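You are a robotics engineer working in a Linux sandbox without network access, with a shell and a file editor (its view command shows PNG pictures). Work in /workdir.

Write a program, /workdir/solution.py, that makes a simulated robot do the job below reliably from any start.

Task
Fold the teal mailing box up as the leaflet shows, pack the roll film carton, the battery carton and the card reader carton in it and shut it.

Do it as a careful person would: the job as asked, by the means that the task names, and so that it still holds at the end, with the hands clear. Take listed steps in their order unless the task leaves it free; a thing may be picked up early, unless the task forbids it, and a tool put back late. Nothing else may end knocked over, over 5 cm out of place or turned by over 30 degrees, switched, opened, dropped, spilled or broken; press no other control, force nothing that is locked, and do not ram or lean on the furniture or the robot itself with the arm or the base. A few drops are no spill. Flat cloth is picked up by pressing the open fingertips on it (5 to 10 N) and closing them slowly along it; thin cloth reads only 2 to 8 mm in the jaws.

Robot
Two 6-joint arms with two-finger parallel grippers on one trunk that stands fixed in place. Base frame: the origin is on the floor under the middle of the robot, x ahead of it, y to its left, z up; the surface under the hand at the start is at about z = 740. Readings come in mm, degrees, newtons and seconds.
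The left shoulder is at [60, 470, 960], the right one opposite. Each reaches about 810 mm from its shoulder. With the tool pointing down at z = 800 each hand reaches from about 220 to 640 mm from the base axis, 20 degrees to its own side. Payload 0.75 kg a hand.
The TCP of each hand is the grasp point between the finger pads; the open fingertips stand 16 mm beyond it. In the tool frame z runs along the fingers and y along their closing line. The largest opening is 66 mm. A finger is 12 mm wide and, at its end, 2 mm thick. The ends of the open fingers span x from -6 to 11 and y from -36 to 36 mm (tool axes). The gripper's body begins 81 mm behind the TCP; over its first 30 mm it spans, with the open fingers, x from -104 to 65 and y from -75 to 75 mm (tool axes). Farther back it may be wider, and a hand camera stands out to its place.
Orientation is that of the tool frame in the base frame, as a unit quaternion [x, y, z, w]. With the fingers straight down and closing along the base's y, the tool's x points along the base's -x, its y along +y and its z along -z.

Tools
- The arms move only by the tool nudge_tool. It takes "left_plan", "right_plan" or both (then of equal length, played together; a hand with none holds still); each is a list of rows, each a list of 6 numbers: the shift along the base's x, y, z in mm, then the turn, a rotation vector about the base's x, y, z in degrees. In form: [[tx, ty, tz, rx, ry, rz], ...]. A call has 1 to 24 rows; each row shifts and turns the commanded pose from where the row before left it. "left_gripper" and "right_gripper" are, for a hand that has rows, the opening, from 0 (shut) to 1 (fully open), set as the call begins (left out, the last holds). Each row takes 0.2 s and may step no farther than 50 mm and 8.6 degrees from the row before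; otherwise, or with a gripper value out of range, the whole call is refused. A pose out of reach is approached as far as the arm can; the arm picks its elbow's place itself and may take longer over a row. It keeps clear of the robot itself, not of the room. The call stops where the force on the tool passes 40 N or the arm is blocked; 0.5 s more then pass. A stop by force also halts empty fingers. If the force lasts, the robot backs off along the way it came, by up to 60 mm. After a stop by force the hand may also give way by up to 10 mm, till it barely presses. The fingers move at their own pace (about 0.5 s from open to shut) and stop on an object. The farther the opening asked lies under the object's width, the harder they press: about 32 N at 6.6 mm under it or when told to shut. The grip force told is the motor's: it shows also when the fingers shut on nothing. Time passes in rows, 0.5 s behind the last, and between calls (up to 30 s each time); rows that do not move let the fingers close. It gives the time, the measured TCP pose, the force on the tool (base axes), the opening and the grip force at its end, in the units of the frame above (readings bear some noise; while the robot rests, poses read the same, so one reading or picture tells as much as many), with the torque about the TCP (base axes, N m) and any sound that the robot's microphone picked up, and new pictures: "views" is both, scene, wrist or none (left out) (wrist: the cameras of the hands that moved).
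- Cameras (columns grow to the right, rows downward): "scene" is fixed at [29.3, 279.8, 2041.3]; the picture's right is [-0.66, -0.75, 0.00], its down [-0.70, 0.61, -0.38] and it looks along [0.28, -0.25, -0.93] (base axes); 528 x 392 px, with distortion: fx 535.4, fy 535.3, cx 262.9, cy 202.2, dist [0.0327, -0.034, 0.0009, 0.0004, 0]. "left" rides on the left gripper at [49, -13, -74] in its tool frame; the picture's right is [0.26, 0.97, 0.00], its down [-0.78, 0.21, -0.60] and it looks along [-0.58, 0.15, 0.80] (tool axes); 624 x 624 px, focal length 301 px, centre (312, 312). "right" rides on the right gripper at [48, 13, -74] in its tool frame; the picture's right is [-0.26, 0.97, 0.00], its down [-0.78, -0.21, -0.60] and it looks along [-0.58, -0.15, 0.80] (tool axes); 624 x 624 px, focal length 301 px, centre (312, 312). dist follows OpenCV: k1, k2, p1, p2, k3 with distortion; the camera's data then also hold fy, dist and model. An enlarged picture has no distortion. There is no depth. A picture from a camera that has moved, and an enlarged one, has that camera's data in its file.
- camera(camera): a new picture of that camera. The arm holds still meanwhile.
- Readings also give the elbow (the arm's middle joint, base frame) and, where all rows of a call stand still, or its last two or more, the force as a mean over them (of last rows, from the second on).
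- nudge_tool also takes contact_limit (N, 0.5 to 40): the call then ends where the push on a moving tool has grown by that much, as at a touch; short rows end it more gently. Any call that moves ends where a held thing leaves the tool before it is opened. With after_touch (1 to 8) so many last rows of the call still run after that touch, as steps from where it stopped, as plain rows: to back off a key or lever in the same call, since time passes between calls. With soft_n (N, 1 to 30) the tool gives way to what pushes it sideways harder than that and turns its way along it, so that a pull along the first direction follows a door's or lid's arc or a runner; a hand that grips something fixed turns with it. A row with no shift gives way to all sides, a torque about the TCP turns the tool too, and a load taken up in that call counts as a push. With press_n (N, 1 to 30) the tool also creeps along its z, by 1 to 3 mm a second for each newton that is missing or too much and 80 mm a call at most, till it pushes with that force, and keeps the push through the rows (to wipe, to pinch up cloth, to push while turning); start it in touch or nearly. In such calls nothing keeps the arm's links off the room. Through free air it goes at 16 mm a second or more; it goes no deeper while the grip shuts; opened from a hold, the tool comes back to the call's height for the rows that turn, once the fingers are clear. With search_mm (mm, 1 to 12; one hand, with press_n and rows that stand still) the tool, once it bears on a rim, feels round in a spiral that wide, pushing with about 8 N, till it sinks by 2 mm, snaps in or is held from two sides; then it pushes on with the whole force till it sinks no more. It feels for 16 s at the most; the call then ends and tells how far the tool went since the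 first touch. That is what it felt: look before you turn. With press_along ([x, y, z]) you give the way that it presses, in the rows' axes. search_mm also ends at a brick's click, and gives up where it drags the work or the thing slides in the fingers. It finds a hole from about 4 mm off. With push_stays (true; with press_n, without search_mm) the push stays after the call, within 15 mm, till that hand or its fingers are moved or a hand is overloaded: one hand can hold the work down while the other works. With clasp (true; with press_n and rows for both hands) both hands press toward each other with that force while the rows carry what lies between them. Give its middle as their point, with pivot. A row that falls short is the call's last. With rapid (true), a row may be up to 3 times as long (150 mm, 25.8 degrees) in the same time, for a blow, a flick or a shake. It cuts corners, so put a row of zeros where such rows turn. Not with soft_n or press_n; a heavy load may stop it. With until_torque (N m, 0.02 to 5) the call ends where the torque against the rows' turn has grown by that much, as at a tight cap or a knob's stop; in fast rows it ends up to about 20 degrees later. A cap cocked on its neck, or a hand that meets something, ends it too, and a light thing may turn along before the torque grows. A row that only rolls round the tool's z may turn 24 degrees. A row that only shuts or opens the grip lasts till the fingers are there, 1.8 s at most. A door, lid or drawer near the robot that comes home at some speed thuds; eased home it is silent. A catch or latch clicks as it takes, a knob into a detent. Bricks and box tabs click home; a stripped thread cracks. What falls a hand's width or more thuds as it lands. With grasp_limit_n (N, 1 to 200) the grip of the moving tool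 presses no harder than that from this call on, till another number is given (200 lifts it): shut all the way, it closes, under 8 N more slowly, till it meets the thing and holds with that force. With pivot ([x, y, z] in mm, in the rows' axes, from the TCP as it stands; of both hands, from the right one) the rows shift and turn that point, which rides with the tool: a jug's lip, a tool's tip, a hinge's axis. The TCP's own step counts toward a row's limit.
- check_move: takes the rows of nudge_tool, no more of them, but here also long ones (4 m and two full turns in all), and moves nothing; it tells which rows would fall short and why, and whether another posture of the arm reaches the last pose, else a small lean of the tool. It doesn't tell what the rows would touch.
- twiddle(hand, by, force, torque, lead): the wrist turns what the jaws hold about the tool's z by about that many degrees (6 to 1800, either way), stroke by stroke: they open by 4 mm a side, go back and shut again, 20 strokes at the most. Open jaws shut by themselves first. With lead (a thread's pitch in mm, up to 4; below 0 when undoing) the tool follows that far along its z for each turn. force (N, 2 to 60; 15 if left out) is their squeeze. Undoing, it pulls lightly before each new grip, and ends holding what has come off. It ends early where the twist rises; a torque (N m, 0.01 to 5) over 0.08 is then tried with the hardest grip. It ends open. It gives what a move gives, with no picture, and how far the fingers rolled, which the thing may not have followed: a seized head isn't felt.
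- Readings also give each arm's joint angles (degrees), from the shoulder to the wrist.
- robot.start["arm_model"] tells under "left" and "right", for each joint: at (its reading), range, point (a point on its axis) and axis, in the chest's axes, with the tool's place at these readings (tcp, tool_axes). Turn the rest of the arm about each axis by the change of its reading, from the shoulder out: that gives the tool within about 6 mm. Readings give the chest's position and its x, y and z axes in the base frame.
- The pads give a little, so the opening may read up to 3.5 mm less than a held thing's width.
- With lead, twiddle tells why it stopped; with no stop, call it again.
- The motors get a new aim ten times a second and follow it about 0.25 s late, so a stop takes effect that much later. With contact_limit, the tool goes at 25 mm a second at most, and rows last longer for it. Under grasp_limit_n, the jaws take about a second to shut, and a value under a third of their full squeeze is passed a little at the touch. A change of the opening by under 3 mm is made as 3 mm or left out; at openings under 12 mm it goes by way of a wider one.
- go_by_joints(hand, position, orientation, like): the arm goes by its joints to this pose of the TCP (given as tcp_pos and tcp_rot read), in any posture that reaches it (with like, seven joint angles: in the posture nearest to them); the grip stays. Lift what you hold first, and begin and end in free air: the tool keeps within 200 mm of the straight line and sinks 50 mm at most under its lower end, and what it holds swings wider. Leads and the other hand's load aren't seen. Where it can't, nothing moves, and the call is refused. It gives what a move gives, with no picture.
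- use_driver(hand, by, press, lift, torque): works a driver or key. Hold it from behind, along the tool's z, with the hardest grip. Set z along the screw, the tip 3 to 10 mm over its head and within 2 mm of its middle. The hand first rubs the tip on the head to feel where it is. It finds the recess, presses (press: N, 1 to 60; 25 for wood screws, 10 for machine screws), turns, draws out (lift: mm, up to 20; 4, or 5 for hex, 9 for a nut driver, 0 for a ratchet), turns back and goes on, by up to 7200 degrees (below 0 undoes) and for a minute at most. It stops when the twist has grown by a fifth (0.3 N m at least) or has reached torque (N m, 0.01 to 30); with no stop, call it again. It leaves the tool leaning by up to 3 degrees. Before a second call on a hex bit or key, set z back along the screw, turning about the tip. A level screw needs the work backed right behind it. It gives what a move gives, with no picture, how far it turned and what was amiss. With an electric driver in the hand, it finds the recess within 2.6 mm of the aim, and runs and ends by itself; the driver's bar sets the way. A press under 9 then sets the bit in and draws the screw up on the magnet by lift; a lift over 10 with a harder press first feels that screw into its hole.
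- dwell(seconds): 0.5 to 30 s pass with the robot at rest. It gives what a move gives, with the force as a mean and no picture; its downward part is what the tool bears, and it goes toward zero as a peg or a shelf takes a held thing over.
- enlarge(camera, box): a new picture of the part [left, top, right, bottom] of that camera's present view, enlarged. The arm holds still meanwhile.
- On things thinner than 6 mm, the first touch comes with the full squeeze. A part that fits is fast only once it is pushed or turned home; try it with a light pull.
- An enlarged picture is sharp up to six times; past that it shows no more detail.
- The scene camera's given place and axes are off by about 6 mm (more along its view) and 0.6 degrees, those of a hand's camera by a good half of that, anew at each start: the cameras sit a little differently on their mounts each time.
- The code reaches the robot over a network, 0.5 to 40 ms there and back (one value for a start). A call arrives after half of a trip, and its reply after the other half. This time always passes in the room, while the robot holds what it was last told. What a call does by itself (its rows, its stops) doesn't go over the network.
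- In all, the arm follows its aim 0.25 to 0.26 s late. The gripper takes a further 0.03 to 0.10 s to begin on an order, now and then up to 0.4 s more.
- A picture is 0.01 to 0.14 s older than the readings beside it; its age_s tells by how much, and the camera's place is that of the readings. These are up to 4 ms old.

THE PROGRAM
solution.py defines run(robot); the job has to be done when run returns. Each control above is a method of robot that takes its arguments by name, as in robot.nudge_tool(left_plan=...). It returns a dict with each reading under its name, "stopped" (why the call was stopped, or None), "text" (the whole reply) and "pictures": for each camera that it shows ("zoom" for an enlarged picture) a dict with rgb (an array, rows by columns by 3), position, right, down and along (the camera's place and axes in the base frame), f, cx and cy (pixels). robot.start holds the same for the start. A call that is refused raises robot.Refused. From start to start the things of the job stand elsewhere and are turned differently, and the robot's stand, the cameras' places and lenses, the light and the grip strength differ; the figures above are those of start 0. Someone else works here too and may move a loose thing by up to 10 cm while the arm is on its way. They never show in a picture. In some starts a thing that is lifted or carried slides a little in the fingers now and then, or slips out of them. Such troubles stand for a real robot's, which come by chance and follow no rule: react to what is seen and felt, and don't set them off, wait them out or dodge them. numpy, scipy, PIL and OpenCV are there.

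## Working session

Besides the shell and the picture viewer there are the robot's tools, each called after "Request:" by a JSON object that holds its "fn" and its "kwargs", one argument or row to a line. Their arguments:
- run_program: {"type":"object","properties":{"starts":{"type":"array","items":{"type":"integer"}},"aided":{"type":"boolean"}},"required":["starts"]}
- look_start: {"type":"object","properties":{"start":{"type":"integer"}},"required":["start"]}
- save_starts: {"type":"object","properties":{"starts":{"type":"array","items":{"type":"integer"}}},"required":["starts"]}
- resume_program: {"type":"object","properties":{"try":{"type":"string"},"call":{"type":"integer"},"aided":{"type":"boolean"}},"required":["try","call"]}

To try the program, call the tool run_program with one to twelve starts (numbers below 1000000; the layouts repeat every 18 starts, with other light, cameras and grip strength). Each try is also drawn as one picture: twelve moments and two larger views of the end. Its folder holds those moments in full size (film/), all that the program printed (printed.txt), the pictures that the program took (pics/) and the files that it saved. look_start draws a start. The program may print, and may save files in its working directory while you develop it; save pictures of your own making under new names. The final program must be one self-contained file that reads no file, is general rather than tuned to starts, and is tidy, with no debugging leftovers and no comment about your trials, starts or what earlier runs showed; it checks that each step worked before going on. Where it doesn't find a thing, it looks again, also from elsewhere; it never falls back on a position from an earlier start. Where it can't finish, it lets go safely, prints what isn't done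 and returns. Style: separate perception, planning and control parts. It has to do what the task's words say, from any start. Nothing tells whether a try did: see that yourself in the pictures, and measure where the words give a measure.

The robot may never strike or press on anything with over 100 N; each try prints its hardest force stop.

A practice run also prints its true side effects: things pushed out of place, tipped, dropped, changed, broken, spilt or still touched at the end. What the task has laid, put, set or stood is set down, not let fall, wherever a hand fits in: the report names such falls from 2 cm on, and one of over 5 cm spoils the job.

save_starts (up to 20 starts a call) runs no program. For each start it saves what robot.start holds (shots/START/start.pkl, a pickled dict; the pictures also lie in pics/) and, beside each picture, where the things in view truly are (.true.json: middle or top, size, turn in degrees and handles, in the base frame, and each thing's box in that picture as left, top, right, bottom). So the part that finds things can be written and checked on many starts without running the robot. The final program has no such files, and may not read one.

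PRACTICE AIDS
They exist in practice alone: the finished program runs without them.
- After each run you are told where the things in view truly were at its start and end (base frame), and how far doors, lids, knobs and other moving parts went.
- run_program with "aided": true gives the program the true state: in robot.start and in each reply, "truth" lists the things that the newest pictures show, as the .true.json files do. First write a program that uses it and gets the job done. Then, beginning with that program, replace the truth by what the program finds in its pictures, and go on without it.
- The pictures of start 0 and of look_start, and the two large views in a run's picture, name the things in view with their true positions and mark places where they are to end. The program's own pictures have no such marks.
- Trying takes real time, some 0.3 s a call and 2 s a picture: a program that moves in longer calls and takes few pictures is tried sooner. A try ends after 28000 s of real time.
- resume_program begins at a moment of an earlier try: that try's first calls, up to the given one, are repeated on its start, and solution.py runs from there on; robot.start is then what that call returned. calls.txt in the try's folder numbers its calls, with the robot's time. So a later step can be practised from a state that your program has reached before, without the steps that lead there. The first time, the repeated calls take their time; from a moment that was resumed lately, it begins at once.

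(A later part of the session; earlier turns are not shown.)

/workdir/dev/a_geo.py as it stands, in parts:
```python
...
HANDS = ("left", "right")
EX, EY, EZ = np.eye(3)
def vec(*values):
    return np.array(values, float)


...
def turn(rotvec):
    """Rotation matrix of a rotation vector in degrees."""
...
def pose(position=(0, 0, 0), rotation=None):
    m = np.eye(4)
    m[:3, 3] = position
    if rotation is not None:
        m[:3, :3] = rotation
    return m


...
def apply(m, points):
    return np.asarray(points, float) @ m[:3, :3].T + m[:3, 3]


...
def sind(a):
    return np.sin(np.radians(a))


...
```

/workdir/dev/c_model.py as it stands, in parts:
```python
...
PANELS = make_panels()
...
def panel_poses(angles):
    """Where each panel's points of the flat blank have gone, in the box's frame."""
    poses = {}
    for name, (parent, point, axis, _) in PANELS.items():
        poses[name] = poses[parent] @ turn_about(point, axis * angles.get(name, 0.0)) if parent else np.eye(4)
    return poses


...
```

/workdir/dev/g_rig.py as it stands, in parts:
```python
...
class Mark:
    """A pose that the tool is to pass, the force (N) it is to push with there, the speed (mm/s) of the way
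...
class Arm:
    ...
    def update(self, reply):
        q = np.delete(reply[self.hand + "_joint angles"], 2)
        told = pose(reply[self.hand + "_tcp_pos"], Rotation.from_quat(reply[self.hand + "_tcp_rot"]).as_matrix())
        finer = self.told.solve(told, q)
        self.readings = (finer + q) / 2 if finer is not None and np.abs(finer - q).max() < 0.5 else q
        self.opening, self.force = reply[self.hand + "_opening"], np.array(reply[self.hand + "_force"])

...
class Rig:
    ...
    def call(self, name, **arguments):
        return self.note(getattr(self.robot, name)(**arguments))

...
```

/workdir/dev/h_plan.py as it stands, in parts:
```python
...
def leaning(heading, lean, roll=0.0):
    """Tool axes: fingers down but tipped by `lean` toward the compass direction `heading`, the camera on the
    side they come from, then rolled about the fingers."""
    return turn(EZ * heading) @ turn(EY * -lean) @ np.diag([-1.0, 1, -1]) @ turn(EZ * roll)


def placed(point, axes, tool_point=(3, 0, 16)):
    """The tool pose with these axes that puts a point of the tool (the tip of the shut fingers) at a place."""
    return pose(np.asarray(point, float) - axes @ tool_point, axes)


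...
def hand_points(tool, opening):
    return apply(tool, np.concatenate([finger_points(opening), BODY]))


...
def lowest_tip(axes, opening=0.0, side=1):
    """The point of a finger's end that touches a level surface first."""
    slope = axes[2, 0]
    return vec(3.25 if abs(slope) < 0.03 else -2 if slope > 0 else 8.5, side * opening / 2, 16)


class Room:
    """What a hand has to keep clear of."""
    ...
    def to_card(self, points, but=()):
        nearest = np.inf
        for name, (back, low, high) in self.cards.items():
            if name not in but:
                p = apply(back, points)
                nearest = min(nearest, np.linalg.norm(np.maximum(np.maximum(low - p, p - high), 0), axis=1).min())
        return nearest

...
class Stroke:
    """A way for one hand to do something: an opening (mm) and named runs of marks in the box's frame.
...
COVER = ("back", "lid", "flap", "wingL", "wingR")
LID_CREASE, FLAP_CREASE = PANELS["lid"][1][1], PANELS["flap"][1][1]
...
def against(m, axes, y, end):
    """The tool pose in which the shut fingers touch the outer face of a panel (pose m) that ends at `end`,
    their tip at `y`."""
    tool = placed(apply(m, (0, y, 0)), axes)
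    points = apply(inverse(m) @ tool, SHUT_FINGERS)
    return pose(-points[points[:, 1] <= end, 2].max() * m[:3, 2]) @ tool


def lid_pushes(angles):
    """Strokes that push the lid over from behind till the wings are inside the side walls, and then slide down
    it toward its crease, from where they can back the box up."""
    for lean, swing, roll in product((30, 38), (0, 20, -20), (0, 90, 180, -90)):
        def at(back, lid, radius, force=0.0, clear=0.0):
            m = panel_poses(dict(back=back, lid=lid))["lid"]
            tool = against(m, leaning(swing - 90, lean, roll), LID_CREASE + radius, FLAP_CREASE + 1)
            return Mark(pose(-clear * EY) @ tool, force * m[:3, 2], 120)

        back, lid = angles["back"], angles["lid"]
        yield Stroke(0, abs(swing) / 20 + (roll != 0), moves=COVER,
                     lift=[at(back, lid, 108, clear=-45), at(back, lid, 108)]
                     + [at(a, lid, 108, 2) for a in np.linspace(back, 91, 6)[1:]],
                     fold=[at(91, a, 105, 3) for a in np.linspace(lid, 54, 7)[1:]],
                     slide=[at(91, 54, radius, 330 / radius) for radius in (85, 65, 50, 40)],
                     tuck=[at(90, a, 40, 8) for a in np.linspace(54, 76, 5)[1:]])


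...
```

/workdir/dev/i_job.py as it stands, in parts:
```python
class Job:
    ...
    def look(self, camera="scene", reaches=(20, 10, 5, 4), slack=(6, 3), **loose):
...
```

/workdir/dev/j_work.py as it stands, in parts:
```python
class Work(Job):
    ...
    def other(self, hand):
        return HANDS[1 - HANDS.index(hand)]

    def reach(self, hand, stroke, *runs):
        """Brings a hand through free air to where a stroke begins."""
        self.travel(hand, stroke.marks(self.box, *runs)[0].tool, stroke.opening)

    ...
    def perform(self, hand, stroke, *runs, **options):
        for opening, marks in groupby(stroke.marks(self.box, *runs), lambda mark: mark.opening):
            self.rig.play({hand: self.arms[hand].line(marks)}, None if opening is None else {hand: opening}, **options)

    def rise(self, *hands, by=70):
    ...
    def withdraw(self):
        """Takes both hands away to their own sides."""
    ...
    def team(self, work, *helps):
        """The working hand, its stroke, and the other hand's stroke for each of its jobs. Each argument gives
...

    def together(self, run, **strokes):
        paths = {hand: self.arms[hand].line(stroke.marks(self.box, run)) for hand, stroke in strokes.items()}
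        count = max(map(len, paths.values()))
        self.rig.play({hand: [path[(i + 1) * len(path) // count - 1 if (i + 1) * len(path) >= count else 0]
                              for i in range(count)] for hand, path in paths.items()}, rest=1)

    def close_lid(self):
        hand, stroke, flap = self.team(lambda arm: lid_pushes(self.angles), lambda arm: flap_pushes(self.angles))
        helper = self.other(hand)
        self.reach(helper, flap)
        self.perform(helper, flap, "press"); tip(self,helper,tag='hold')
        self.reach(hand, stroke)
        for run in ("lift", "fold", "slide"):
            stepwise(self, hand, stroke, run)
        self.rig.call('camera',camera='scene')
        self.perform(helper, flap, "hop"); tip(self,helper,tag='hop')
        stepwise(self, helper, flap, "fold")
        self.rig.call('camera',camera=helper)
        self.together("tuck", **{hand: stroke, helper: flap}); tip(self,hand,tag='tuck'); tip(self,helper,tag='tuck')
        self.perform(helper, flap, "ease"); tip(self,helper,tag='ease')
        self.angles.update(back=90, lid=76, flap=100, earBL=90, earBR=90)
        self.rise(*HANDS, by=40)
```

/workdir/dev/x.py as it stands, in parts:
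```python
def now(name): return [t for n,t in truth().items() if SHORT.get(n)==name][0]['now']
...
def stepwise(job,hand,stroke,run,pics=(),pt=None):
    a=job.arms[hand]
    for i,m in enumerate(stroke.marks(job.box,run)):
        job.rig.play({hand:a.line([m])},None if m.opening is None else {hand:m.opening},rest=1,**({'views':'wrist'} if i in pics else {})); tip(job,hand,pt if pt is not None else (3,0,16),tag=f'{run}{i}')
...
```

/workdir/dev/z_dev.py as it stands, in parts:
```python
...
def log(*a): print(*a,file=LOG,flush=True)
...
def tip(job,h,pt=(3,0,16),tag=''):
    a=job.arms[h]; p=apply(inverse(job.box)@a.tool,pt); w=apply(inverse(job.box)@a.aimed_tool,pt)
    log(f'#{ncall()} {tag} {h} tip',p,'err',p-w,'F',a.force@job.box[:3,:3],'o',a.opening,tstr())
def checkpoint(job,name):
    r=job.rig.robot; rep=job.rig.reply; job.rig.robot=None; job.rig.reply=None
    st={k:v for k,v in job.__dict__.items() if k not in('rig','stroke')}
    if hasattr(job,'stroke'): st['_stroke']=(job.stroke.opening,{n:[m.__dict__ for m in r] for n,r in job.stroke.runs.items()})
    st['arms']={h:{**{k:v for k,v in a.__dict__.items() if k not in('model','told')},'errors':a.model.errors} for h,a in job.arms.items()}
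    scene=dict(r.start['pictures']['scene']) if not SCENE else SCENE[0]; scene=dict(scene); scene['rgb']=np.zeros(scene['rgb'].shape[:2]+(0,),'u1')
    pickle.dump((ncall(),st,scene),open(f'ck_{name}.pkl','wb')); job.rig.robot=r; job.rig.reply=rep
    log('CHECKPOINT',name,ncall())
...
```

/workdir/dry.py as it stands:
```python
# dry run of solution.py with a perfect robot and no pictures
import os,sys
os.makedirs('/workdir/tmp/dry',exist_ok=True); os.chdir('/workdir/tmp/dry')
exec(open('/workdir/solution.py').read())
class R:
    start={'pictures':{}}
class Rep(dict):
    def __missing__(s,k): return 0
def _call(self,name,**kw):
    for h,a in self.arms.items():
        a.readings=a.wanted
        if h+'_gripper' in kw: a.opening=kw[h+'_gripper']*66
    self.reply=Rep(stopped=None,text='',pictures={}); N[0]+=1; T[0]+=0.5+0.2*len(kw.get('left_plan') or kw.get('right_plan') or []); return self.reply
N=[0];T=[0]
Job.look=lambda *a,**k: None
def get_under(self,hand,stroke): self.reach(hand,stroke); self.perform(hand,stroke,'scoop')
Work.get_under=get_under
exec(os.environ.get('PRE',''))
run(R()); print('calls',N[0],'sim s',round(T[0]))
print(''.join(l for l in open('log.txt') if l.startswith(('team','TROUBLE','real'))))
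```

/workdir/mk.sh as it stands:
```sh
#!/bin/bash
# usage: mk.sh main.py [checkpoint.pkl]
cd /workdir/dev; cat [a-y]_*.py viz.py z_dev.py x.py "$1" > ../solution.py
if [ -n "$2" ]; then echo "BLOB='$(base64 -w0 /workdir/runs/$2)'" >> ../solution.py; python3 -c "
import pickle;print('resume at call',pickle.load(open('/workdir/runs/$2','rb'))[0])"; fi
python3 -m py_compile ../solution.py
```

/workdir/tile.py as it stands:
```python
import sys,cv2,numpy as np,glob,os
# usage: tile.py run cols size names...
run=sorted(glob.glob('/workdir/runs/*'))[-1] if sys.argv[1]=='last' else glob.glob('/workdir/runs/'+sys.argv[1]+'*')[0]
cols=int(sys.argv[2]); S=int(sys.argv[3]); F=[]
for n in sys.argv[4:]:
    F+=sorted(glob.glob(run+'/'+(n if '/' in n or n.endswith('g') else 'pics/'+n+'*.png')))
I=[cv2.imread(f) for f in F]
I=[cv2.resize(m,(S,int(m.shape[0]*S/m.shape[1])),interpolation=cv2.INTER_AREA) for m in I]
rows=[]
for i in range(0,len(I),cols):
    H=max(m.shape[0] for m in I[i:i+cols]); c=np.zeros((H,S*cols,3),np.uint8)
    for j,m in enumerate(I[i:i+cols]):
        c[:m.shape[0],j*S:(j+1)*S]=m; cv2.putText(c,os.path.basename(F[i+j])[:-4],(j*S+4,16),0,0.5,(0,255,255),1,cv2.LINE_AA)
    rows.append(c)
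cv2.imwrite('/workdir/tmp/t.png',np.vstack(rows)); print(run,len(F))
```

```bash
cd /workdir; python3 - <<'E'
s=open('dev/h_plan.py').read()
i=s.index('def lid_pushes(')
s=s[:i]+'''HANDED_OVER = dict(back=90, lid=44)


def lid_pushes(angles):
    """Strokes that push the lid over from behind till the wings are between the side walls, and later back the
    box up by its back wall."""
    for lean, swing, roll in product((30, 38), (0, 20, -20), (0, 90, 180, -90)):
        axes = leaning(swing - 90, lean, roll)

        def at(back, lid, radius, force=0.0, clear=0.0):
            m = panel_poses(dict(back=back, lid=lid))["lid"]
            return Mark(pose(clear * EY) @ against(m, axes, LID_CREASE + radius, FLAP_CREASE + 1), force * m[:3, 2], 120)

        back, lid, last = angles["back"], angles["lid"], HANDED_OVER["lid"]
        behind = against(panel_poses(dict(back=86))["back"], axes, LID_CREASE - 10, LID_CREASE + 1)
        yield Stroke(0, abs(swing) / 20 + (roll != 0), moves=COVER,
                     lift=[at(back, lid, 108, clear=45), at(back, lid, 108)]
                     + [at(a, lid, 108, 2) for a in np.linspace(back, 91, 6)[1:]],
                     fold=[at(91, a, 105, 3) for a in np.linspace(lid, last, 6)[1:]],
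                     prop=[at(91, last, 105, clear=30), Mark(pose((0, 25, 20)) @ behind), Mark(pose(15 * EY) @ behind),
                           Mark(behind, speed=60)],
                     brace=[Mark(behind, -6 * EY)],
                     ease=[Mark(pose(15 * EY) @ behind), Mark(pose((0, 25, 20)) @ behind)])


def flap_pushes(angles, force=20):
    """Strokes that first hold the box by its front wall, then take the lid over by its flap and steer that in
    behind the front wall."""
    over_box = Room(np.eye(4), {**angles, **HANDED_OVER})
    for lean, swing, roll in product((35, 45, 52), (0, 20, -20), (0, 90, 180, -90)):
        axes = leaning(swing + 90, lean, roll)

        def at(back, lid, flap, radius=31, clear=0.0):
            m = panel_poses(dict(back=back, lid=lid, flap=flap))["flap"]
            push = np.interp(flap, (angles["flap"], 105), (0, 280 / radius))
            return Mark(pose(-clear * m[:3, 2]) @ against(m, axes, FLAP_CREASE + radius, np.inf), push * m[:3, 2], 60)

        over, on = (placed((0, -68, z), axes, lowest_tip(axes)) for z in (72, 57.5))
        flap, last = angles["flap"], at(87, 76, 100, 27)
        if over_box.to_card(hand_points(on, 0), set(PANELS) - set(COVER)) > 7:
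            yield Stroke(0, abs(swing) / 20 + 2 * (roll % 180 == 0), moves=COVER,
                         press=[Mark(over), Mark(on, speed=40), Mark(on, force * vec(0, 0.3, -1))],
                         take=[Mark(on), Mark(pose((0, -35, 20)) @ on), Mark(pose((0, -35, 115)) @ on),
                               at(90, 44, flap, clear=16), at(90, 44, flap), at(87, 55, flap + 14)],
                         fold=[at(87, 58, 80), at(87, 61, 92), at(87, 64, 102), at(87, 67, 106)],
                         tuck=[at(87, 71, 105, 30), last],
                         ease=[Mark(last.tool), Mark(pose((0, -12, 5)) @ last.tool), Mark(pose((0, -25, 15)) @ last.tool)])


def lid_presses(angles):
    """Strokes that press the lid down near its flap."""
    for lean, swing, roll in product((10, 20, 30), (0, 25, -25), (0, 90, 180, -90)):
        axes = leaning(swing + 90, lean, roll)

        def at(lid, force=0.0):
            m = panel_poses(dict(back=88, lid=lid))["lid"]
            return Mark(against(m, axes, FLAP_CREASE - 16, FLAP_CREASE), -force * EZ, 50)

        first = min(angles["lid"] + angles["back"] - 88, 88)
        yield Stroke(0, abs(swing) / 25 + lean / 20, moves=COVER,
                     press=[at(first - 10), at(first), at((first + 92) / 2, 6), at(92, 9), at(92, 20)],
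                     ease=[at(92), at(86), at(78)])
'''
open('dev/h_plan.py','w').write(s)
s=open('dev/j_work.py').read()
i=s.index('    def together(')
s=s[:i]+'''    def close_lid(self):
        hand, stroke, flap = self.team(lambda arm: lid_pushes(self.angles), lambda arm: flap_pushes(self.angles))
        helper = self.other(hand)
        self.reach(helper, flap)
        self.perform(helper, flap, "press"); tip(self,helper,tag='hold')
        self.reach(hand, stroke)
        self.perform(hand, stroke, "lift", "fold"); tip(self,hand,tag='fold')
        stepwise(self, helper, flap, "take")
        self.perform(hand, stroke, "prop"); tip(self,hand,tag='prop')
        self.perform(hand, stroke, "brace"); tip(self,hand,tag='brace')
        stepwise(self, helper, flap, "fold")
        stepwise(self, helper, flap, "tuck")
        self.rig.call('camera',camera=helper)
        self.angles.update(back=87, lid=76, flap=100)
        checkpoint(self,'in')
        stepwise(self, helper, flap, "ease")
        self.perform(hand, stroke, "ease"); tip(self,hand,tag='ease')
        self.rise(*HANDS, by=40)

    def press_lid(self):
        hand, stroke = self.team(lambda arm: lid_presses(self.angles))
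        self.reach(hand, stroke)
        stepwise(self, hand, stroke, "press")
        stepwise(self, hand, stroke, "ease")
        self.angles.update(back=90, lid=90, flap=90)
        self.rise(hand, by=30)
'''
open('dev/j_work.py','w').write(s)
E
cat > dev/m1.py <<'E'
def main(job):
    ONLY.extend(['back','lid','flap','wingR','wingL','top'])
    job.close_lid()
    job.withdraw()
    job.look(back=10,lid=15,flap=10)
    checkpoint(job,'tucked')
    if 'DRY' in os.environ or now('lid')>68:
        job.press_lid(); job.withdraw(); job.look(back=10,lid=15,flap=10)
E
./mk.sh m1.py 046_start5/ck_raised.pkl; time python3 dry.py 2>&1 | tail -5
```

```text
resume at call 339
    ~~~^^^^^
  File "<string>", line 1758, in run
  File "<string>", line 1779, in main
  File "<string>", line 1761, in now
IndexError: list index out of range
real	0m2.434s
user	0m2.317s
sys	0m0.155s
```

```bash
cd /workdir; cat dry.py | head -50
```

```text
# dry run of solution.py with a perfect robot and no pictures
import os,sys
os.makedirs('/workdir/tmp/dry',exist_ok=True); os.chdir('/workdir/tmp/dry')
exec(open('/workdir/solution.py').read())
class R:
    start={'pictures':{}}
class Rep(dict):
    def __missing__(s,k): return 0
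def _call(self,name,**kw):
    for h,a in self.arms.items():
        a.readings=a.wanted
        if h+'_gripper' in kw: a.opening=kw[h+'_gripper']*66
    self.reply=Rep(stopped=None,text='',pictures={}); N[0]+=1; T[0]+=0.5+0.2*len(kw.get('left_plan') or kw.get('right_plan') or []); return self.reply
N=[0];T=[0]
Job.look=lambda *a,**k: None
def get_under(self,hand,stroke): self.reach(hand,stroke); self.perform(hand,stroke,'scoop')
Work.get_under=get_under
exec(os.environ.get('PRE',''))
run(R()); print('calls',N[0],'sim s',round(T[0]))
print(''.join(l for l in open('log.txt') if l.startswith(('team','TROUBLE','real'))))
```

```bash
cd /workdir; sed -i "s/^import os,sys$/import os,sys; os.environ['DRY']='1'/" dry.py; python3 dry.py 2>&1 | tail -6
```

```text
calls 36 sim s 59
team left 15.0
team right 15.5
real s 2
```

Request:
{"fn": "resume_program", "kwargs": {
  "try": "046_start5",
  "call": 339,
  "aided": true
}}

```text
start 5: the program ran to its end; ended at 835 s after 26 calls; force stops 0; side effects: none; picture: runs/048_start5/film.png
truly, at the start (base frame, mm): teal mailing box middle [352.0, 77.0, 741.0], turned -2.0 degrees; roll film carton middle [536.0, -252.0, 762.0], turned 82.0 degrees; teal mailing box inside top [352.0, 79.0, 743.0], turned -2.0 degrees; battery carton middle [453.0, -230.0, 759.0], turned 73.0 degrees; card reader carton middle [369.0, -217.0, 758.0], turned 81.0 degrees; teal mailing box front wall middle [348.0, -21.0, 741.0], turned to -0.0 degrees (shut 90.0, open 0.0); teal mailing box wall top middle [347.0, -51.0, 741.0], turned to -0.0 degrees (shut 90.0, open 0.0); teal mailing box left side middle [239.0, 82.0, 741.0], turned to -0.0 degrees (shut 90.0, open 0.0); teal mailing box right side middle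 [465.0, 73.0, 741.0], turned to -0.0 degrees (shut 90.0, open 0.0); teal mailing box back wall middle [356.0, 176.0, 741.0], turned to -0.0 degrees (shut 90.0, open 0.0); teal mailing box inner wall middle [345.0, -80.0, 741.0], turned to -0.0 degrees (shut 90.0, open 0.0); teal mailing box left front ear middle [235.0, -15.0, 741.0], turned to -0.0 degrees (shut 90.0, open 0.0); teal mailing box right front ear middle [461.0, -25.0, 741.0], turned to -0.0 degrees (shut 90.0, open 0.0); teal mailing box left back ear middle [243.0, 180.0, 741.0], turned to 0.0 degrees (shut 90.0, open 0.0); teal mailing box right back ear middle [469.0, 170.0, 741.0], turned to 0.0 degrees (shut 90.0, open 0.0); mail order leaflet middle [633.0, 101.0, 873.0], turned -103.0 degrees
truly, at the end (base frame, mm): teal mailing box middle [330.0, 1.0, 741.0], turned -7.0 degrees; roll film carton middle [536.0, -252.0, 762.0], turned 82.0 degrees; teal mailing box inside top [331.0, 2.0, 743.0], turned -7.0 degrees; battery carton middle [453.0, -230.0, 759.0], turned 73.0 degrees; card reader carton middle [369.0, -217.0, 758.0], turned 81.0 degrees; yellow plug middle [439.0, -451.0, 747.0], turned -90.0 degrees; blue plug middle [449.0, 560.0, 746.0], turned -90.0 degrees; green plug middle [447.0, -414.0, 746.0], turned -90.0 degrees; white plug middle [450.0, -380.0, 745.0], turned -90.0 degrees; red plug middle [449.0, 600.0, 746.0], turned -90.0 degrees; teal mailing box lid flap middle [346.0, 125.0, 926.0], turned to 55.3 degrees (shut 90.0, open 0.0); teal mailing box lid middle [346.0, 123.0, 845.0], turned to 27.8 degrees (shut 90.0, open 0.0); teal mailing box left lid wing middle [262.0, 115.0, 853.0], turned to 90.4 degrees (shut 90.0, open 0.0); mail order work board middle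 [453.0, -233.0, 744.0], turned 78.0 degrees; blue lead middle [620.0, 560.0, 743.0]; yellow lead middle [620.0, -450.0, 743.0]
truly, parts that move: teal mailing box front wall turns from 90 (shut) to 0 (open) degrees: -0 at the start, -0 to 90.5 on the way, 89.5 at the end; teal mailing box wall top turns from 90 (shut) to 0 (open) degrees: -0 at the start, -0 to 81 on the way, 81 at the end; teal mailing box left side turns from 90 (shut) to 0 (open) degrees: -0 at the start, -0 to 88.8 on the way, 88.8 at the end; teal mailing box right side turns from 90 (shut) to 0 (open) degrees: -0 at the start, -0 to 88.8 on the way, 88.8 at the end; teal mailing box back wall turns from 90 (shut) to 0 (open) degrees: -0 at the start, -0 to 90.6 on the way, 47.9 at the end; teal mailing box inner wall turns from 90 (shut) to 0 (open) degrees: -0 at the start, -0 to 98.5 on the way, 98.1 at the end; teal mailing box left front ear turns from 90 (shut) to 0 (open) degrees: -0 at the start, -0 to 90.8 on the way, 89.6 at the end; teal mailing box right front ear turns from 90 (shut) to 0 (open) degrees: -0 at the start, -0 to -0 on the way, -0 at the end
```

```bash
cd /workdir; cut -c1-250 runs/048_start5/log.txt | sed 's/TRUE//; s/sideL=8[89]//; s/sideR=8[89]//'
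```

```text
team left 15.0
#341 hold right tip [ -1.6 -67.1  59. ] err [-1.8  0.9  1.5] F [ 1.5 -1.2 19.9] o 0.0  [335.0, 40.0, 741.0]-6.0/0 back=26 flap=49 top=81
#343 fold left tip [  3.7  -2.3 131.8] err [ 3.7 -0.1  1.1] F [-5.3  7.8  2.3] o 0.0  [335.0, 40.0, 741.0]-6.0/0 back=91 wingL=90 lid=44 flap=49 wingR=92 top=81
#344 take0 right tip [ -1.  -67.1  59.1] err [-1.2  0.8  1.6] F [-1.6 -0.5 -4.7] o 0.0  [335.0, 39.0, 741.0]-6.0/0 back=90 wingL=90 lid=45 flap=49 wingR=92 top=81
#345 take1 right tip [   0.3 -101.2   78.5] err [0.  1.7 1. ] F [ 5.4  6.8 -6.5] o 0.0  [335.0, 37.0, 741.0]-6.0/0 back=90 wingL=90 lid=44 flap=49 wingR=92 top=81
#346 take2 right tip [   0.6 -102.9  173.1] err [0.3 0.  0.6] F [-0.1  0.5 -5.5] o 0.0  [335.0, 36.0, 741.0]-6.0/0 back=90 wingL=90 lid=44 flap=49 wingR=92 top=81
#347 take3 right tip [ -0.4 -53.5 168.6] err [-0.4 -0.5  1.5] F [-6.  -9.1  1.1] o 0.0  [335.0, 35.0, 741.0]-6.0/0 back=90 wingL=90 lid=44 flap=49 wingR=92 top=81
#348 take4 right tip [  0.1 -52.  152.1] err [ 0.1 -0.1  0.9] F [ 1.5 -0.5  3.4] o 0.0  [335.0, 35.0, 741.0]-6.0/0 back=90 wingL=90 lid=44 flap=49 wingR=92 top=81
#349 take5 right tip [ -0.1 -58.9 126.5] err [-0.1  0.7  0.7] F [0.9 0.8 4.9] o 0.0  [336.0, 38.0, 741.0]-6.0/0 back=90 wingL=90 lid=52 flap=68 wingR=92 top=81
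#350 prop left tip [ 2.6 79.9 46. ] err [ 2.6 -0.3  1.6] F [-6.   4.3  3.4] o 0.0  [336.0, 38.0, 741.0]-6.0/0 back=90 wingL=90 lid=53 flap=68 wingR=92 top=81
#351 brace left tip [ 1.7 75.  48.4] err [ 1.7 -5.1  4. ] F [-1.5  2.4 -4.6] o 0.0  [336.0, 38.0, 741.0]-6.0/0 back=90 wingL=90 lid=52 flap=69 wingR=92 top=81
#352 fold0 right tip [ -0.3 -59.7 109.9] err [-0.3 -1.1 -1.3] F [ 0.6 -3.   4.8] o 0.0  [335.0, 37.0, 741.0]-6.0/0 back=90 wingL=90 lid=57 flap=88 wingR=92 top=81
#353 fold1 right tip [ -0.8 -55.5  99.9] err [-0.8  1.1 -0.1] F [-3.8 -8.2  4.2] o 0.0  [335.0, 37.0, 741.0]-6.0/0 back=90 wingL=90 lid=50 flap=106 wingR=92 top=81
#354 fold2 right tip [ -4.  -51.5  92.1] err [-4.   2.9  1.4] F [-5.3 -7.7  3.8] o 0.0  [331.0, 3.0, 741.0]-7.0/0 back=52 wingL=90 lid=28 wingR=92 top=81
#355 fold3 right tip [ -3.2 -49.9  86.9] err [-3.2  4.4  3.7] F [-5.6 -7.9  3.3] o 0.0  [331.0, 2.0, 741.0]-7.0/0 back=52 wingL=90 lid=28 wingR=92 top=81
#356 tuck0 right tip [ -2.4 -50.7  80.4] err [-2.4  5.7  5.1] F [1.2 0.8 3.4] o 0.0  [331.0, 2.0, 741.0]-7.0/0 back=52 wingL=90 lid=28 wingR=92 top=81
#357 tuck1 right tip [ -3.1 -53.7  72.6] err [-3.1  6.2  5.3] F [1.9 2.4 3.8] o 0.0  [331.0, 2.0, 741.0]-7.0/0 back=52 wingL=90 lid=28 wingR=92 top=81
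CHECKPOINT in 358
#359 ease0 right tip [  0.2 -59.1  69.3] err [0.2 0.9 1.9] F [-0.   1.2  2.8] o 0.0  [330.0, 1.0, 741.0]-7.0/0 back=52 wingL=90 lid=28 wingR=92 top=81
#360 ease1 right tip [ -0.1 -70.4  74.5] err [-0.1  1.5  2.1] F [ 6.2  7.8 -6.1] o 0.0  [330.0, 1.0, 741.0]-7.0/0 back=52 wingL=90 lid=28 wingR=92 top=81
#361 ease2 right tip [  0.1 -83.7  83. ] err [0.1 1.3 0.6] F [ 5.2  8.  -5.9] o 0.0  [330.0, 1.0, 741.0]-7.0/0 back=52 wingL=90 lid=28 wingR=92 top=81
#362 ease left tip [  5.  103.3  65.9] err [ 5.  -1.9  1.5] F [ 7.3 -4.7 -5.2] o 0.0  [330.0, 1.0, 741.0]-7.0/0 back=48 wingL=90 lid=28 flap=55 wingR=92 top=81
#365 fit scene share 0.34 n 51 box [339.2  43.6 739.5] -6.9 front=89 top=90 inner=90 back=91 lid=84 flap=100  wingL=90 earFL=90 earBL=90  wingR=92 earFR=90 earBR=90  [330.0, 1.0, 741.0]-7.0/0 wingL=90 lid=28 flap=55
CHECKPOINT tucked 365
real s 61
```

```bash
cd /workdir; python3 - <<'E'
s=open('dev/h_plan.py').read()
i=s.index('def flap_pushes(')
j=s.index('def lid_presses(')
s=s[:i]+'''def flap_pushes(angles, force=20, span=50):
    """Strokes that first hold the box by its front wall and then take the lid over. With the jaws astride the
    flap's crease, one finger steers the flap in behind the front wall and the other brings the lid down."""
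    over_box = Room(np.eye(4), {**angles, **HANDED_OVER})
    for lean, sideways, side in product((38, 46), (0, 12, -12), (1, -1)):
        def tilted(by):
            return turn(EX * by) @ turn(EY * sideways) @ np.diag([-side, side, -1.0])

        def on_flap(lid, flap, least=3, radius=30, clear=0.0):
            m = panel_poses(dict(back=89, lid=lid, flap=flap))["flap"]
            axes = tilted(max(np.degrees(np.arcsin(radius * sind(flap) / span)) + lid - 91, least))
            push = np.interp(flap, (angles["flap"], 105), (0, 6)) * m[:3, 2] - 2 * EZ * (least < 4)
            return Mark(placed(apply(m, (0, FLAP_CREASE + radius, -clear)), axes, lowest_tip(axes, span, -side)), push, 60, span)

        def on_lid(lid, tilt, force):
            m, axes = panel_poses(dict(back=89, lid=lid))["lid"], tilted(tilt)
            return Mark(placed(apply(m, (0, FLAP_CREASE - 44, 0)), axes, lowest_tip(axes, 64, side)), -force * EZ, 60, 64)

        over, on = (placed((0, -68, z), tilted(lean), lowest_tip(tilted(lean))) for z in (72, 57.5))
        flap = angles["flap"]
        if over_box.to_card(hand_points(on, 0), set(PANELS) - set(COVER)) > 7:
            yield Stroke(0, abs(sideways) / 12, moves=COVER, shared=["press", "take"],
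                         press=[Mark(over), Mark(on, speed=40), Mark(on, force * vec(0, 0.3, -1))],
                         take=[Mark(on), Mark(pose((0, -35, 20)) @ on), Mark(pose((0, -35, 115)) @ on),
                               on_flap(44, flap, lean, clear=16), on_flap(44, flap, lean), on_flap(53, flap + 14, lean)],
                         fold=[on_flap(54, flap + 16), on_flap(57, 80), on_flap(60, 92), on_flap(63, 102), on_flap(66, 107)],
                         tuck=[on_flap(71, 106), on_flap(76, 102)],
                         shut=[on_lid(77, 6, 6), on_lid(80, 0, 8), on_lid(86, 0, 10), on_lid(91, 3, 12), on_lid(91, 3, 22)],
                         ease=[on_lid(91, 3, 0), on_lid(85, 0, 0), on_lid(75, 0, 0)])


'''+s[j:]
s=s.replace("behind = against(panel_poses(dict(back=86))","behind = against(panel_poses(dict(back=88))").replace("brace=[Mark(behind, -6 * EY)]","brace=[Mark(behind, -3 * EY)]")
s=s.replace('''        yield Stroke(0, abs(swing) / 20 + (roll != 0), moves=COVER,
                     lift=[at(back''','''        yield Stroke(0, abs(swing) / 20 + (roll != 0), moves=COVER,
                     lift=[at(back''')
open('dev/h_plan.py','w').write(s)
s=open('dev/j_work.py').read()
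s=s.replace('''        checkpoint(self,'in')
        stepwise(self, helper, flap, "ease")
''','''        checkpoint(self,'in')
        stepwise(self, helper, flap, "shut")
        self.angles.update(back=90, lid=90, flap=90)
        stepwise(self, helper, flap, "ease")
''')
open('dev/j_work.py','w').write(s)
E
cat > dev/m1.py <<'E'
def main(job):
    ONLY.extend(['back','lid','flap','wingR','wingL','top'])
    job.close_lid()
    job.withdraw()
    job.look(back=10,lid=15,flap=10)
    checkpoint(job,'tucked')
    job.rig.call('dwell',seconds=20); job.look()
E
./mk.sh m1.py 046_start5/ck_raised.pkl; time python3 dry.py 2>&1 | tail -5
```

```text
resume at call 339
calls 32 sim s 49
team left 14.1
real s 1

real	0m1.721s
user	0m1.682s
sys	0m0.096s
```

Request:
{"fn": "resume_program", "kwargs": {
  "try": "046_start5",
  "call": 339,
  "aided": true
}}

```text
start 5: the program ran to its end; ended at 864 s after 34 calls; force stops 0; side effects: none; picture: runs/049_start5/film.png
truly, at the start (base frame, mm): teal mailing box middle [352.0, 77.0, 741.0], turned -2.0 degrees; roll film carton middle [536.0, -252.0, 762.0], turned 82.0 degrees; teal mailing box inside top [352.0, 79.0, 743.0], turned -2.0 degrees; battery carton middle [453.0, -230.0, 759.0], turned 73.0 degrees; card reader carton middle [369.0, -217.0, 758.0], turned 81.0 degrees; teal mailing box front wall middle [348.0, -21.0, 741.0], turned to -0.0 degrees (shut 90.0, open 0.0); teal mailing box wall top middle [347.0, -51.0, 741.0], turned to -0.0 degrees (shut 90.0, open 0.0); teal mailing box left side middle [239.0, 82.0, 741.0], turned to -0.0 degrees (shut 90.0, open 0.0); teal mailing box right side middle [465.0, 73.0, 741.0], turned to -0.0 degrees (shut 90.0, open 0.0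); teal mailing box back wall middle [356.0, 176.0, 741.0], turned to -0.0 degrees (shut 90.0, open 0.0); teal mailing box inner wall middle [345.0, -80.0, 741.0], turned to -0.0 degrees (shut 90.0, open 0.0); teal mailing box left front ear middle [235.0, -15.0, 741.0], turned to -0.0 degrees (shut 90.0, open 0.0); teal mailing box right front ear middle [461.0, -25.0, 741.0], turned to -0.0 degrees (shut 90.0, open 0.0); teal mailing box left back ear middle [243.0, 180.0, 741.0], turned to 0.0 degrees (shut 90.0, open 0.0); teal mailing box right back ear middle [469.0, 170.0, 741.0], turned to 0.0 degrees (shut 90.0, open 0.0); mail order leaflet middle [633.0, 101.0, 873.0], turned -103.0 degrees
truly, at the end (base frame, mm): teal mailing box middle [334.0, 30.0, 741.0], turned -7.0 degrees; roll film carton middle [536.0, -252.0, 762.0], turned 82.0 degrees; battery carton middle [453.0, -230.0, 759.0], turned 73.0 degrees; card reader carton middle [369.0, -217.0, 758.0], turned 81.0 degrees; yellow plug middle [439.0, -451.0, 747.0], turned -90.0 degrees; green plug middle [447.0, -414.0, 746.0], turned -90.0 degrees; blue plug middle [449.0, 560.0, 746.0], turned -90.0 degrees; white plug middle [450.0, -380.0, 745.0], turned -90.0 degrees; red plug middle [449.0, 600.0, 746.0], turned -90.0 degrees; mail order work board middle [453.0, -233.0, 744.0], turned 78.0 degrees; yellow lead middle [620.0, -450.0, 743.0]; blue lead middle [620.0, 560.0, 743.0]; green lead middle [620.0, -415.0, 743.0]; white lead middle [620.0, -380.0, 743.0]; red lead middle [620.0, 600.0, 743.0]; teal mailing box left back ear middle [285.0, 105.0, 768.0], turned to 89.7 degrees (shut 90.0, open 0.0)
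truly, parts that move: teal mailing box front wall turns from 90 (shut) to 0 (open) degrees: -0 at the start, -0 to 90.5 on the way, 89.5 at the end; teal mailing box wall top turns from 90 (shut) to 0 (open) degrees: -0 at the start, -0 to 80.6 on the way, 80.5 at the end; teal mailing box left side turns from 90 (shut) to 0 (open) degrees: -0 at the start, -0 to 88.8 on the way, 88.8 at the end; teal mailing box right side turns from 90 (shut) to 0 (open) degrees: -0 at the start, -0 to 89.3 on the way, 89.3 at the end; teal mailing box back wall turns from 90 (shut) to 0 (open) degrees: -0 at the start, -0 to 90.6 on the way, 87.5 at the end; teal mailing box inner wall turns from 90 (shut) to 0 (open) degrees: -0 at the start, -0 to 98.7 on the way, 98.7 at the end; teal mailing box left front ear turns from 90 (shut) to 0 (open) degrees: -0 at the start, -0 to 90.8 on the way, 89.6 at the end; teal mailing box right front ear turns from 90 (shut) to 0 (open) degrees: -0 at the start, -0 to -0 on the way, -0 at the end
```

```bash
cd /workdir; cut -c1-250 runs/049_start5/log.txt | sed 's/TRUE//; s/sideL=8[89]//; s/sideR=8[89]//'
```

```text
team left 14.1
#341 hold right tip [ -1.  -67.4  58.4] err [-1.2  0.6  0.9] F [-0.4 -2.7 20.2] o 0.0  [335.0, 40.0, 741.0]-6.0/0 back=26 flap=49 top=81
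#343 fold left tip [  4.3  -2.1 132.9] err [ 4.3 -0.5  1.7] F [-5.6  7.5  1.5] o 0.0  [335.0, 40.0, 742.0]-6.0/0 back=91 wingL=90 lid=44 flap=51 wingR=92 top=81
#344 take0 right tip [ -0.4 -66.9  59. ] err [-0.6  1.1  1.5] F [-0.9 -0.5 -5. ] o 0.0  [335.0, 39.0, 741.0]-6.0/0 back=90 wingL=90 lid=45 flap=51 wingR=92 top=80
#345 take1 right tip [   0.7 -100.9   79.2] err [0.4 2.1 1.7] F [ 4.1  7.3 -6.8] o 0.0  [335.0, 36.0, 741.0]-6.0/0 back=90 wingL=90 lid=44 flap=51 wingR=92 top=80
#346 take2 right tip [   0.6 -102.9  172.3] err [ 0.4  0.1 -0.2] F [-0.7 -0.1 -6.3] o 0.0  [335.0, 34.0, 741.0]-6.0/0 back=90 wingL=90 lid=43 flap=51 wingR=92 top=80
#347 take3 right tip [ -0.6 -31.6 188. ] err [-0.8  0.1  1.9] F [-5.2 -9.3  0.3] o 49.8  [335.0, 33.0, 741.0]-6.0/0 back=90 wingL=90 lid=43 flap=51 wingR=92 top=80
#348 take4 right tip [  0.7 -30.7 171.9] err [0.4 0.2 1.8] F [2.2 0.5 3.8] o 49.8  [335.0, 33.0, 741.0]-6.0/0 back=90 wingL=90 lid=43 flap=51 wingR=92 top=80
#349 take5 right tip [  0.5 -42.3 143.9] err [0.3 0.3 0.9] F [-0.7 -1.4  3.4] o 49.8  [335.0, 35.0, 741.0]-6.0/0 back=90 wingL=90 lid=53 flap=66 wingR=92 top=80
#350 prop left tip [ 3.3 78.6 46.3] err [ 3.3 -0.8  1.6] F [-6.1  4.4  3. ] o 0.0  [335.0, 35.0, 741.0]-6.0/0 back=90 wingL=90 lid=53 flap=66 wingR=92 top=80
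#351 brace left tip [ 2.4 75.1 47.9] err [ 2.4 -4.3  3.3] F [-0.8  0.4 -6. ] o 0.0  [335.0, 35.0, 741.0]-6.0/0 back=90 wingL=90 lid=54 flap=66 wingR=92 top=80
#352 fold0 right tip [  0.  -37.  121.9] err [-0.2 -1.2 -1.1] F [ -6.3 -15.6   0. ] o 49.8  [335.0, 36.0, 741.0]-6.0/0 back=90 wingL=90 lid=55 flap=66 wingR=92 top=80
#353 fold1 right tip [  0.1 -35.4 108.8] err [-0.2 -0.7 -1.2] F [2.6 0.4 5.9] o 50.4  [335.0, 36.0, 741.0]-6.0/0 back=90 wingL=90 lid=58 flap=85 wingR=92 top=80
#354 fold2 right tip [ -0.3 -32.9  98.6] err [-0.5 -0.4 -1.8] F [ 4.9  8.6 -0.3] o 50.6  [335.0, 36.0, 741.0]-6.0/0 back=90 wingL=90 lid=62 flap=100 wingR=92 top=80
#355 fold3 right tip [ -0.2 -29.2  93.2] err [-0.5  0.6  0.9] F [ 6.  12.3  0.2] o 50.8  [335.0, 36.0, 741.0]-6.0/0 back=90 wingL=90 lid=64 flap=113 wingR=92 top=80
#356 fold4 right tip [ -0.3 -27.9  86.8] err [-0.5  1.2  0.9] F [ 6.7 11.4  0.1] o 50.8  [335.0, 36.0, 741.0]-6.0/0 back=90 wingL=90 lid=68 flap=120 wingR=92 top=80
#357 tuck0 right tip [ -0.2 -30.2  78.1] err [-0.5  1.8  1. ] F [ 6.5 11.2 -2. ] o 50.8  [335.0, 37.0, 741.0]-6.0/0 back=90 wingL=90 lid=73 flap=121 wingR=92 top=80
#358 tuck1 right tip [ -0.4 -34.3  68.9] err [-0.7  1.4  0.5] F [ 5.9 10.  -2.4] o 50.6  [334.0, 37.0, 741.0]-7.0/0 back=90 wingL=90 lid=78 flap=116 wingR=92 top=80
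CHECKPOINT in 359
#360 shut0 right tip [ -1.2 -46.3  72.2] err [-1.4 -1.  -2.3] F [ -6.4 -11.9   1.9] o 63.8  [333.0, 29.0, 741.0]-6.0/0 back=89 wingL=90 lid=78 flap=97 wingR=92 top=80
#361 shut1 right tip [ -1.2 -48.8  68. ] err [-1.5 -2.3 -5.3] F [ -6.3 -13.5   1.3] o 63.6  [333.0, 29.0, 741.0]-6.0/0 back=89 wingL=90 lid=83 flap=95 wingR=92 top=80
#362 shut2 right tip [ -1.5 -50.6  57.1] err [-1.8 -2.6 -7.1] F [-1.1 -1.2  5.8] o 63.6  [332.0, 28.0, 741.0]-6.0/0 back=90 wingL=90 lid=90 flap=90 wingR=92 top=80
#363 shut3 right tip [ -1.7 -49.6  58. ] err [-1.9 -1.2  3.2] F [3.3 9.9 8.1] o 64.0  [332.0, 29.0, 741.0]-6.0/0 back=88 wingL=90 lid=91 flap=89 wingR=92 top=80
#364 shut4 right tip [ -1.2 -50.1  58.3] err [-1.4 -1.7  3.6] F [-0.2  2.9 27.8] o 63.6  [332.0, 29.0, 742.0]-6.0/0 back=88 wingL=90 lid=91 flap=89 wingR=92 top=80
#365 ease0 right tip [  1.  -47.5  59.2] err [0.7 1.  4.5] F [ 0.9  4.5 -3.6] o 63.6  [334.0, 30.0, 741.0]-7.0/0 back=88 lid=91 flap=88 wingR=92 top=80
#366 ease1 right tip [  0.1 -47.4  68.2] err [-0.2  0.5  2.5] F [ -5.6 -12.8  -0.2] o 63.6  [334.0, 30.0, 741.0]-7.0/0 back=88 wingL=90 lid=91 flap=88 wingR=92 top=80
#367 ease2 right tip [ -0.2 -44.5  81.2] err [-0.5  0.1  0.4] F [ 0.6 -0.5 -5.8] o 63.6  [334.0, 30.0, 741.0]-7.0/0 back=88 wingL=90 lid=91 flap=88 wingR=92 top=80
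#368 ease left tip [  5.4 101.5  66.5] err [ 5.4 -2.9  1.9] F [ 6.2 -4.3 -5.2] o 0.0  [334.0, 30.0, 741.0]-7.0/0 back=88 wingL=90 lid=91 flap=88 wingR=92 top=80
#371 fit scene share 0.52 n 77 box [337.9  39.7 739.5] -6.1 front=89 top=90 inner=90 back=90 lid=87 flap=90 sideL=90 wingL=90 earFL=90 earBL=90  wingR=92 earFR=89 earBR=90  [334.0, 30.0, 741.0]-7.0/0 
CHECKPOINT tucked 371
#373 fit scene share 0.51 n 72 box [337.9  39.9 739.5] -6.1 front=89 top=90 inner=90 back=90 lid=87 flap=90 sideL=90 wingL=90 earFL=89 earBL=90  wingR=92 earFR=89 earBR=90  [334.0, 30.0, 741.0]-7.0/0 
real s 93
```

```bash
cd /workdir; ls runs/049_start5 runs/049_start5/pics runs/049_start5/fits; python3 - <<'E'
import pickle
C=pickle.load(open('runs/049_start5/log.pkl','rb'))
for i,c in enumerate(C):
    if c[2].get('heard'): print(i,c[0],c[2]['heard'])
for t in C[-1][2]['truth']: print({k:v for k,v in t.items() if k in('name','now','centre','shut','size')})
E
python3 tile.py last 2 600 'fits/37*.jpg' 'pics/*zoom*.png' 2>&1 | tail -1
```

```text
runs/049_start5:
calls.txt
ck_in.pkl
ck_tucked.pkl
film
film.png
fits
log.pkl
log.txt
pics
printed.txt
solution.py

runs/049_start5/fits:
371_scene.jpg
371_scene.pkl
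373_scene.jpg
373_scene.pkl

runs/049_start5/pics:
409_zoom.json
409_zoom.png
429_right.json
429_right.png
442_zoom.json
442_zoom.png
444_zoom.json
444_zoom.png
{'name': 'teal mailing box', 'centre': [334.0, 30.0, 741.0], 'size': [173.0, 143.0, 3.0]}
{'name': 'roll film carton', 'centre': [536.0, -252.0, 762.0], 'size': [75.0, 28.0, 28.0]}
{'name': 'teal mailing box inside', 'size': [146.0, 106.0]}
{'name': 'battery carton', 'centre': [453.0, -230.0, 759.0], 'size': [60.0, 42.0, 22.0]}
{'name': 'card reader carton', 'centre': [369.0, -217.0, 758.0], 'size': [68.0, 38.0, 20.0]}
{'name': 'yellow plug', 'centre': [439.0, -451.0, 747.0], 'size': [14.0, 14.0, 68.0]}
{'name': 'green plug', 'centre': [447.0, -414.0, 746.0], 'size': [12.0, 12.0, 52.0]}
{'name': 'blue plug', 'centre': [449.0, 560.0, 746.0], 'size': [21.0, 12.0, 47.0]}
{'name': 'white plug', 'centre': [450.0, -380.0, 745.0], 'size': [17.0, 11.0, 47.0]}
{'name': 'red plug', 'centre': [449.0, 600.0, 746.0], 'size': [21.0, 12.0, 47.0]}
{'name': 'mail order work board', 'centre': [453.0, -233.0, 744.0], 'size': [130.0, 260.0, 8.0]}
{'name': 'yellow lead', 'centre': [620.0, -450.0, 743.0]}
{'name': 'blue lead', 'centre': [620.0, 560.0, 743.0]}
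{'name': 'green lead', 'centre': [620.0, -415.0, 743.0]}
{'name': 'white lead', 'centre': [620.0, -380.0, 743.0]}
{'name': 'red lead', 'centre': [620.0, 600.0, 743.0]}
/workdir/runs/049_start5 5
```

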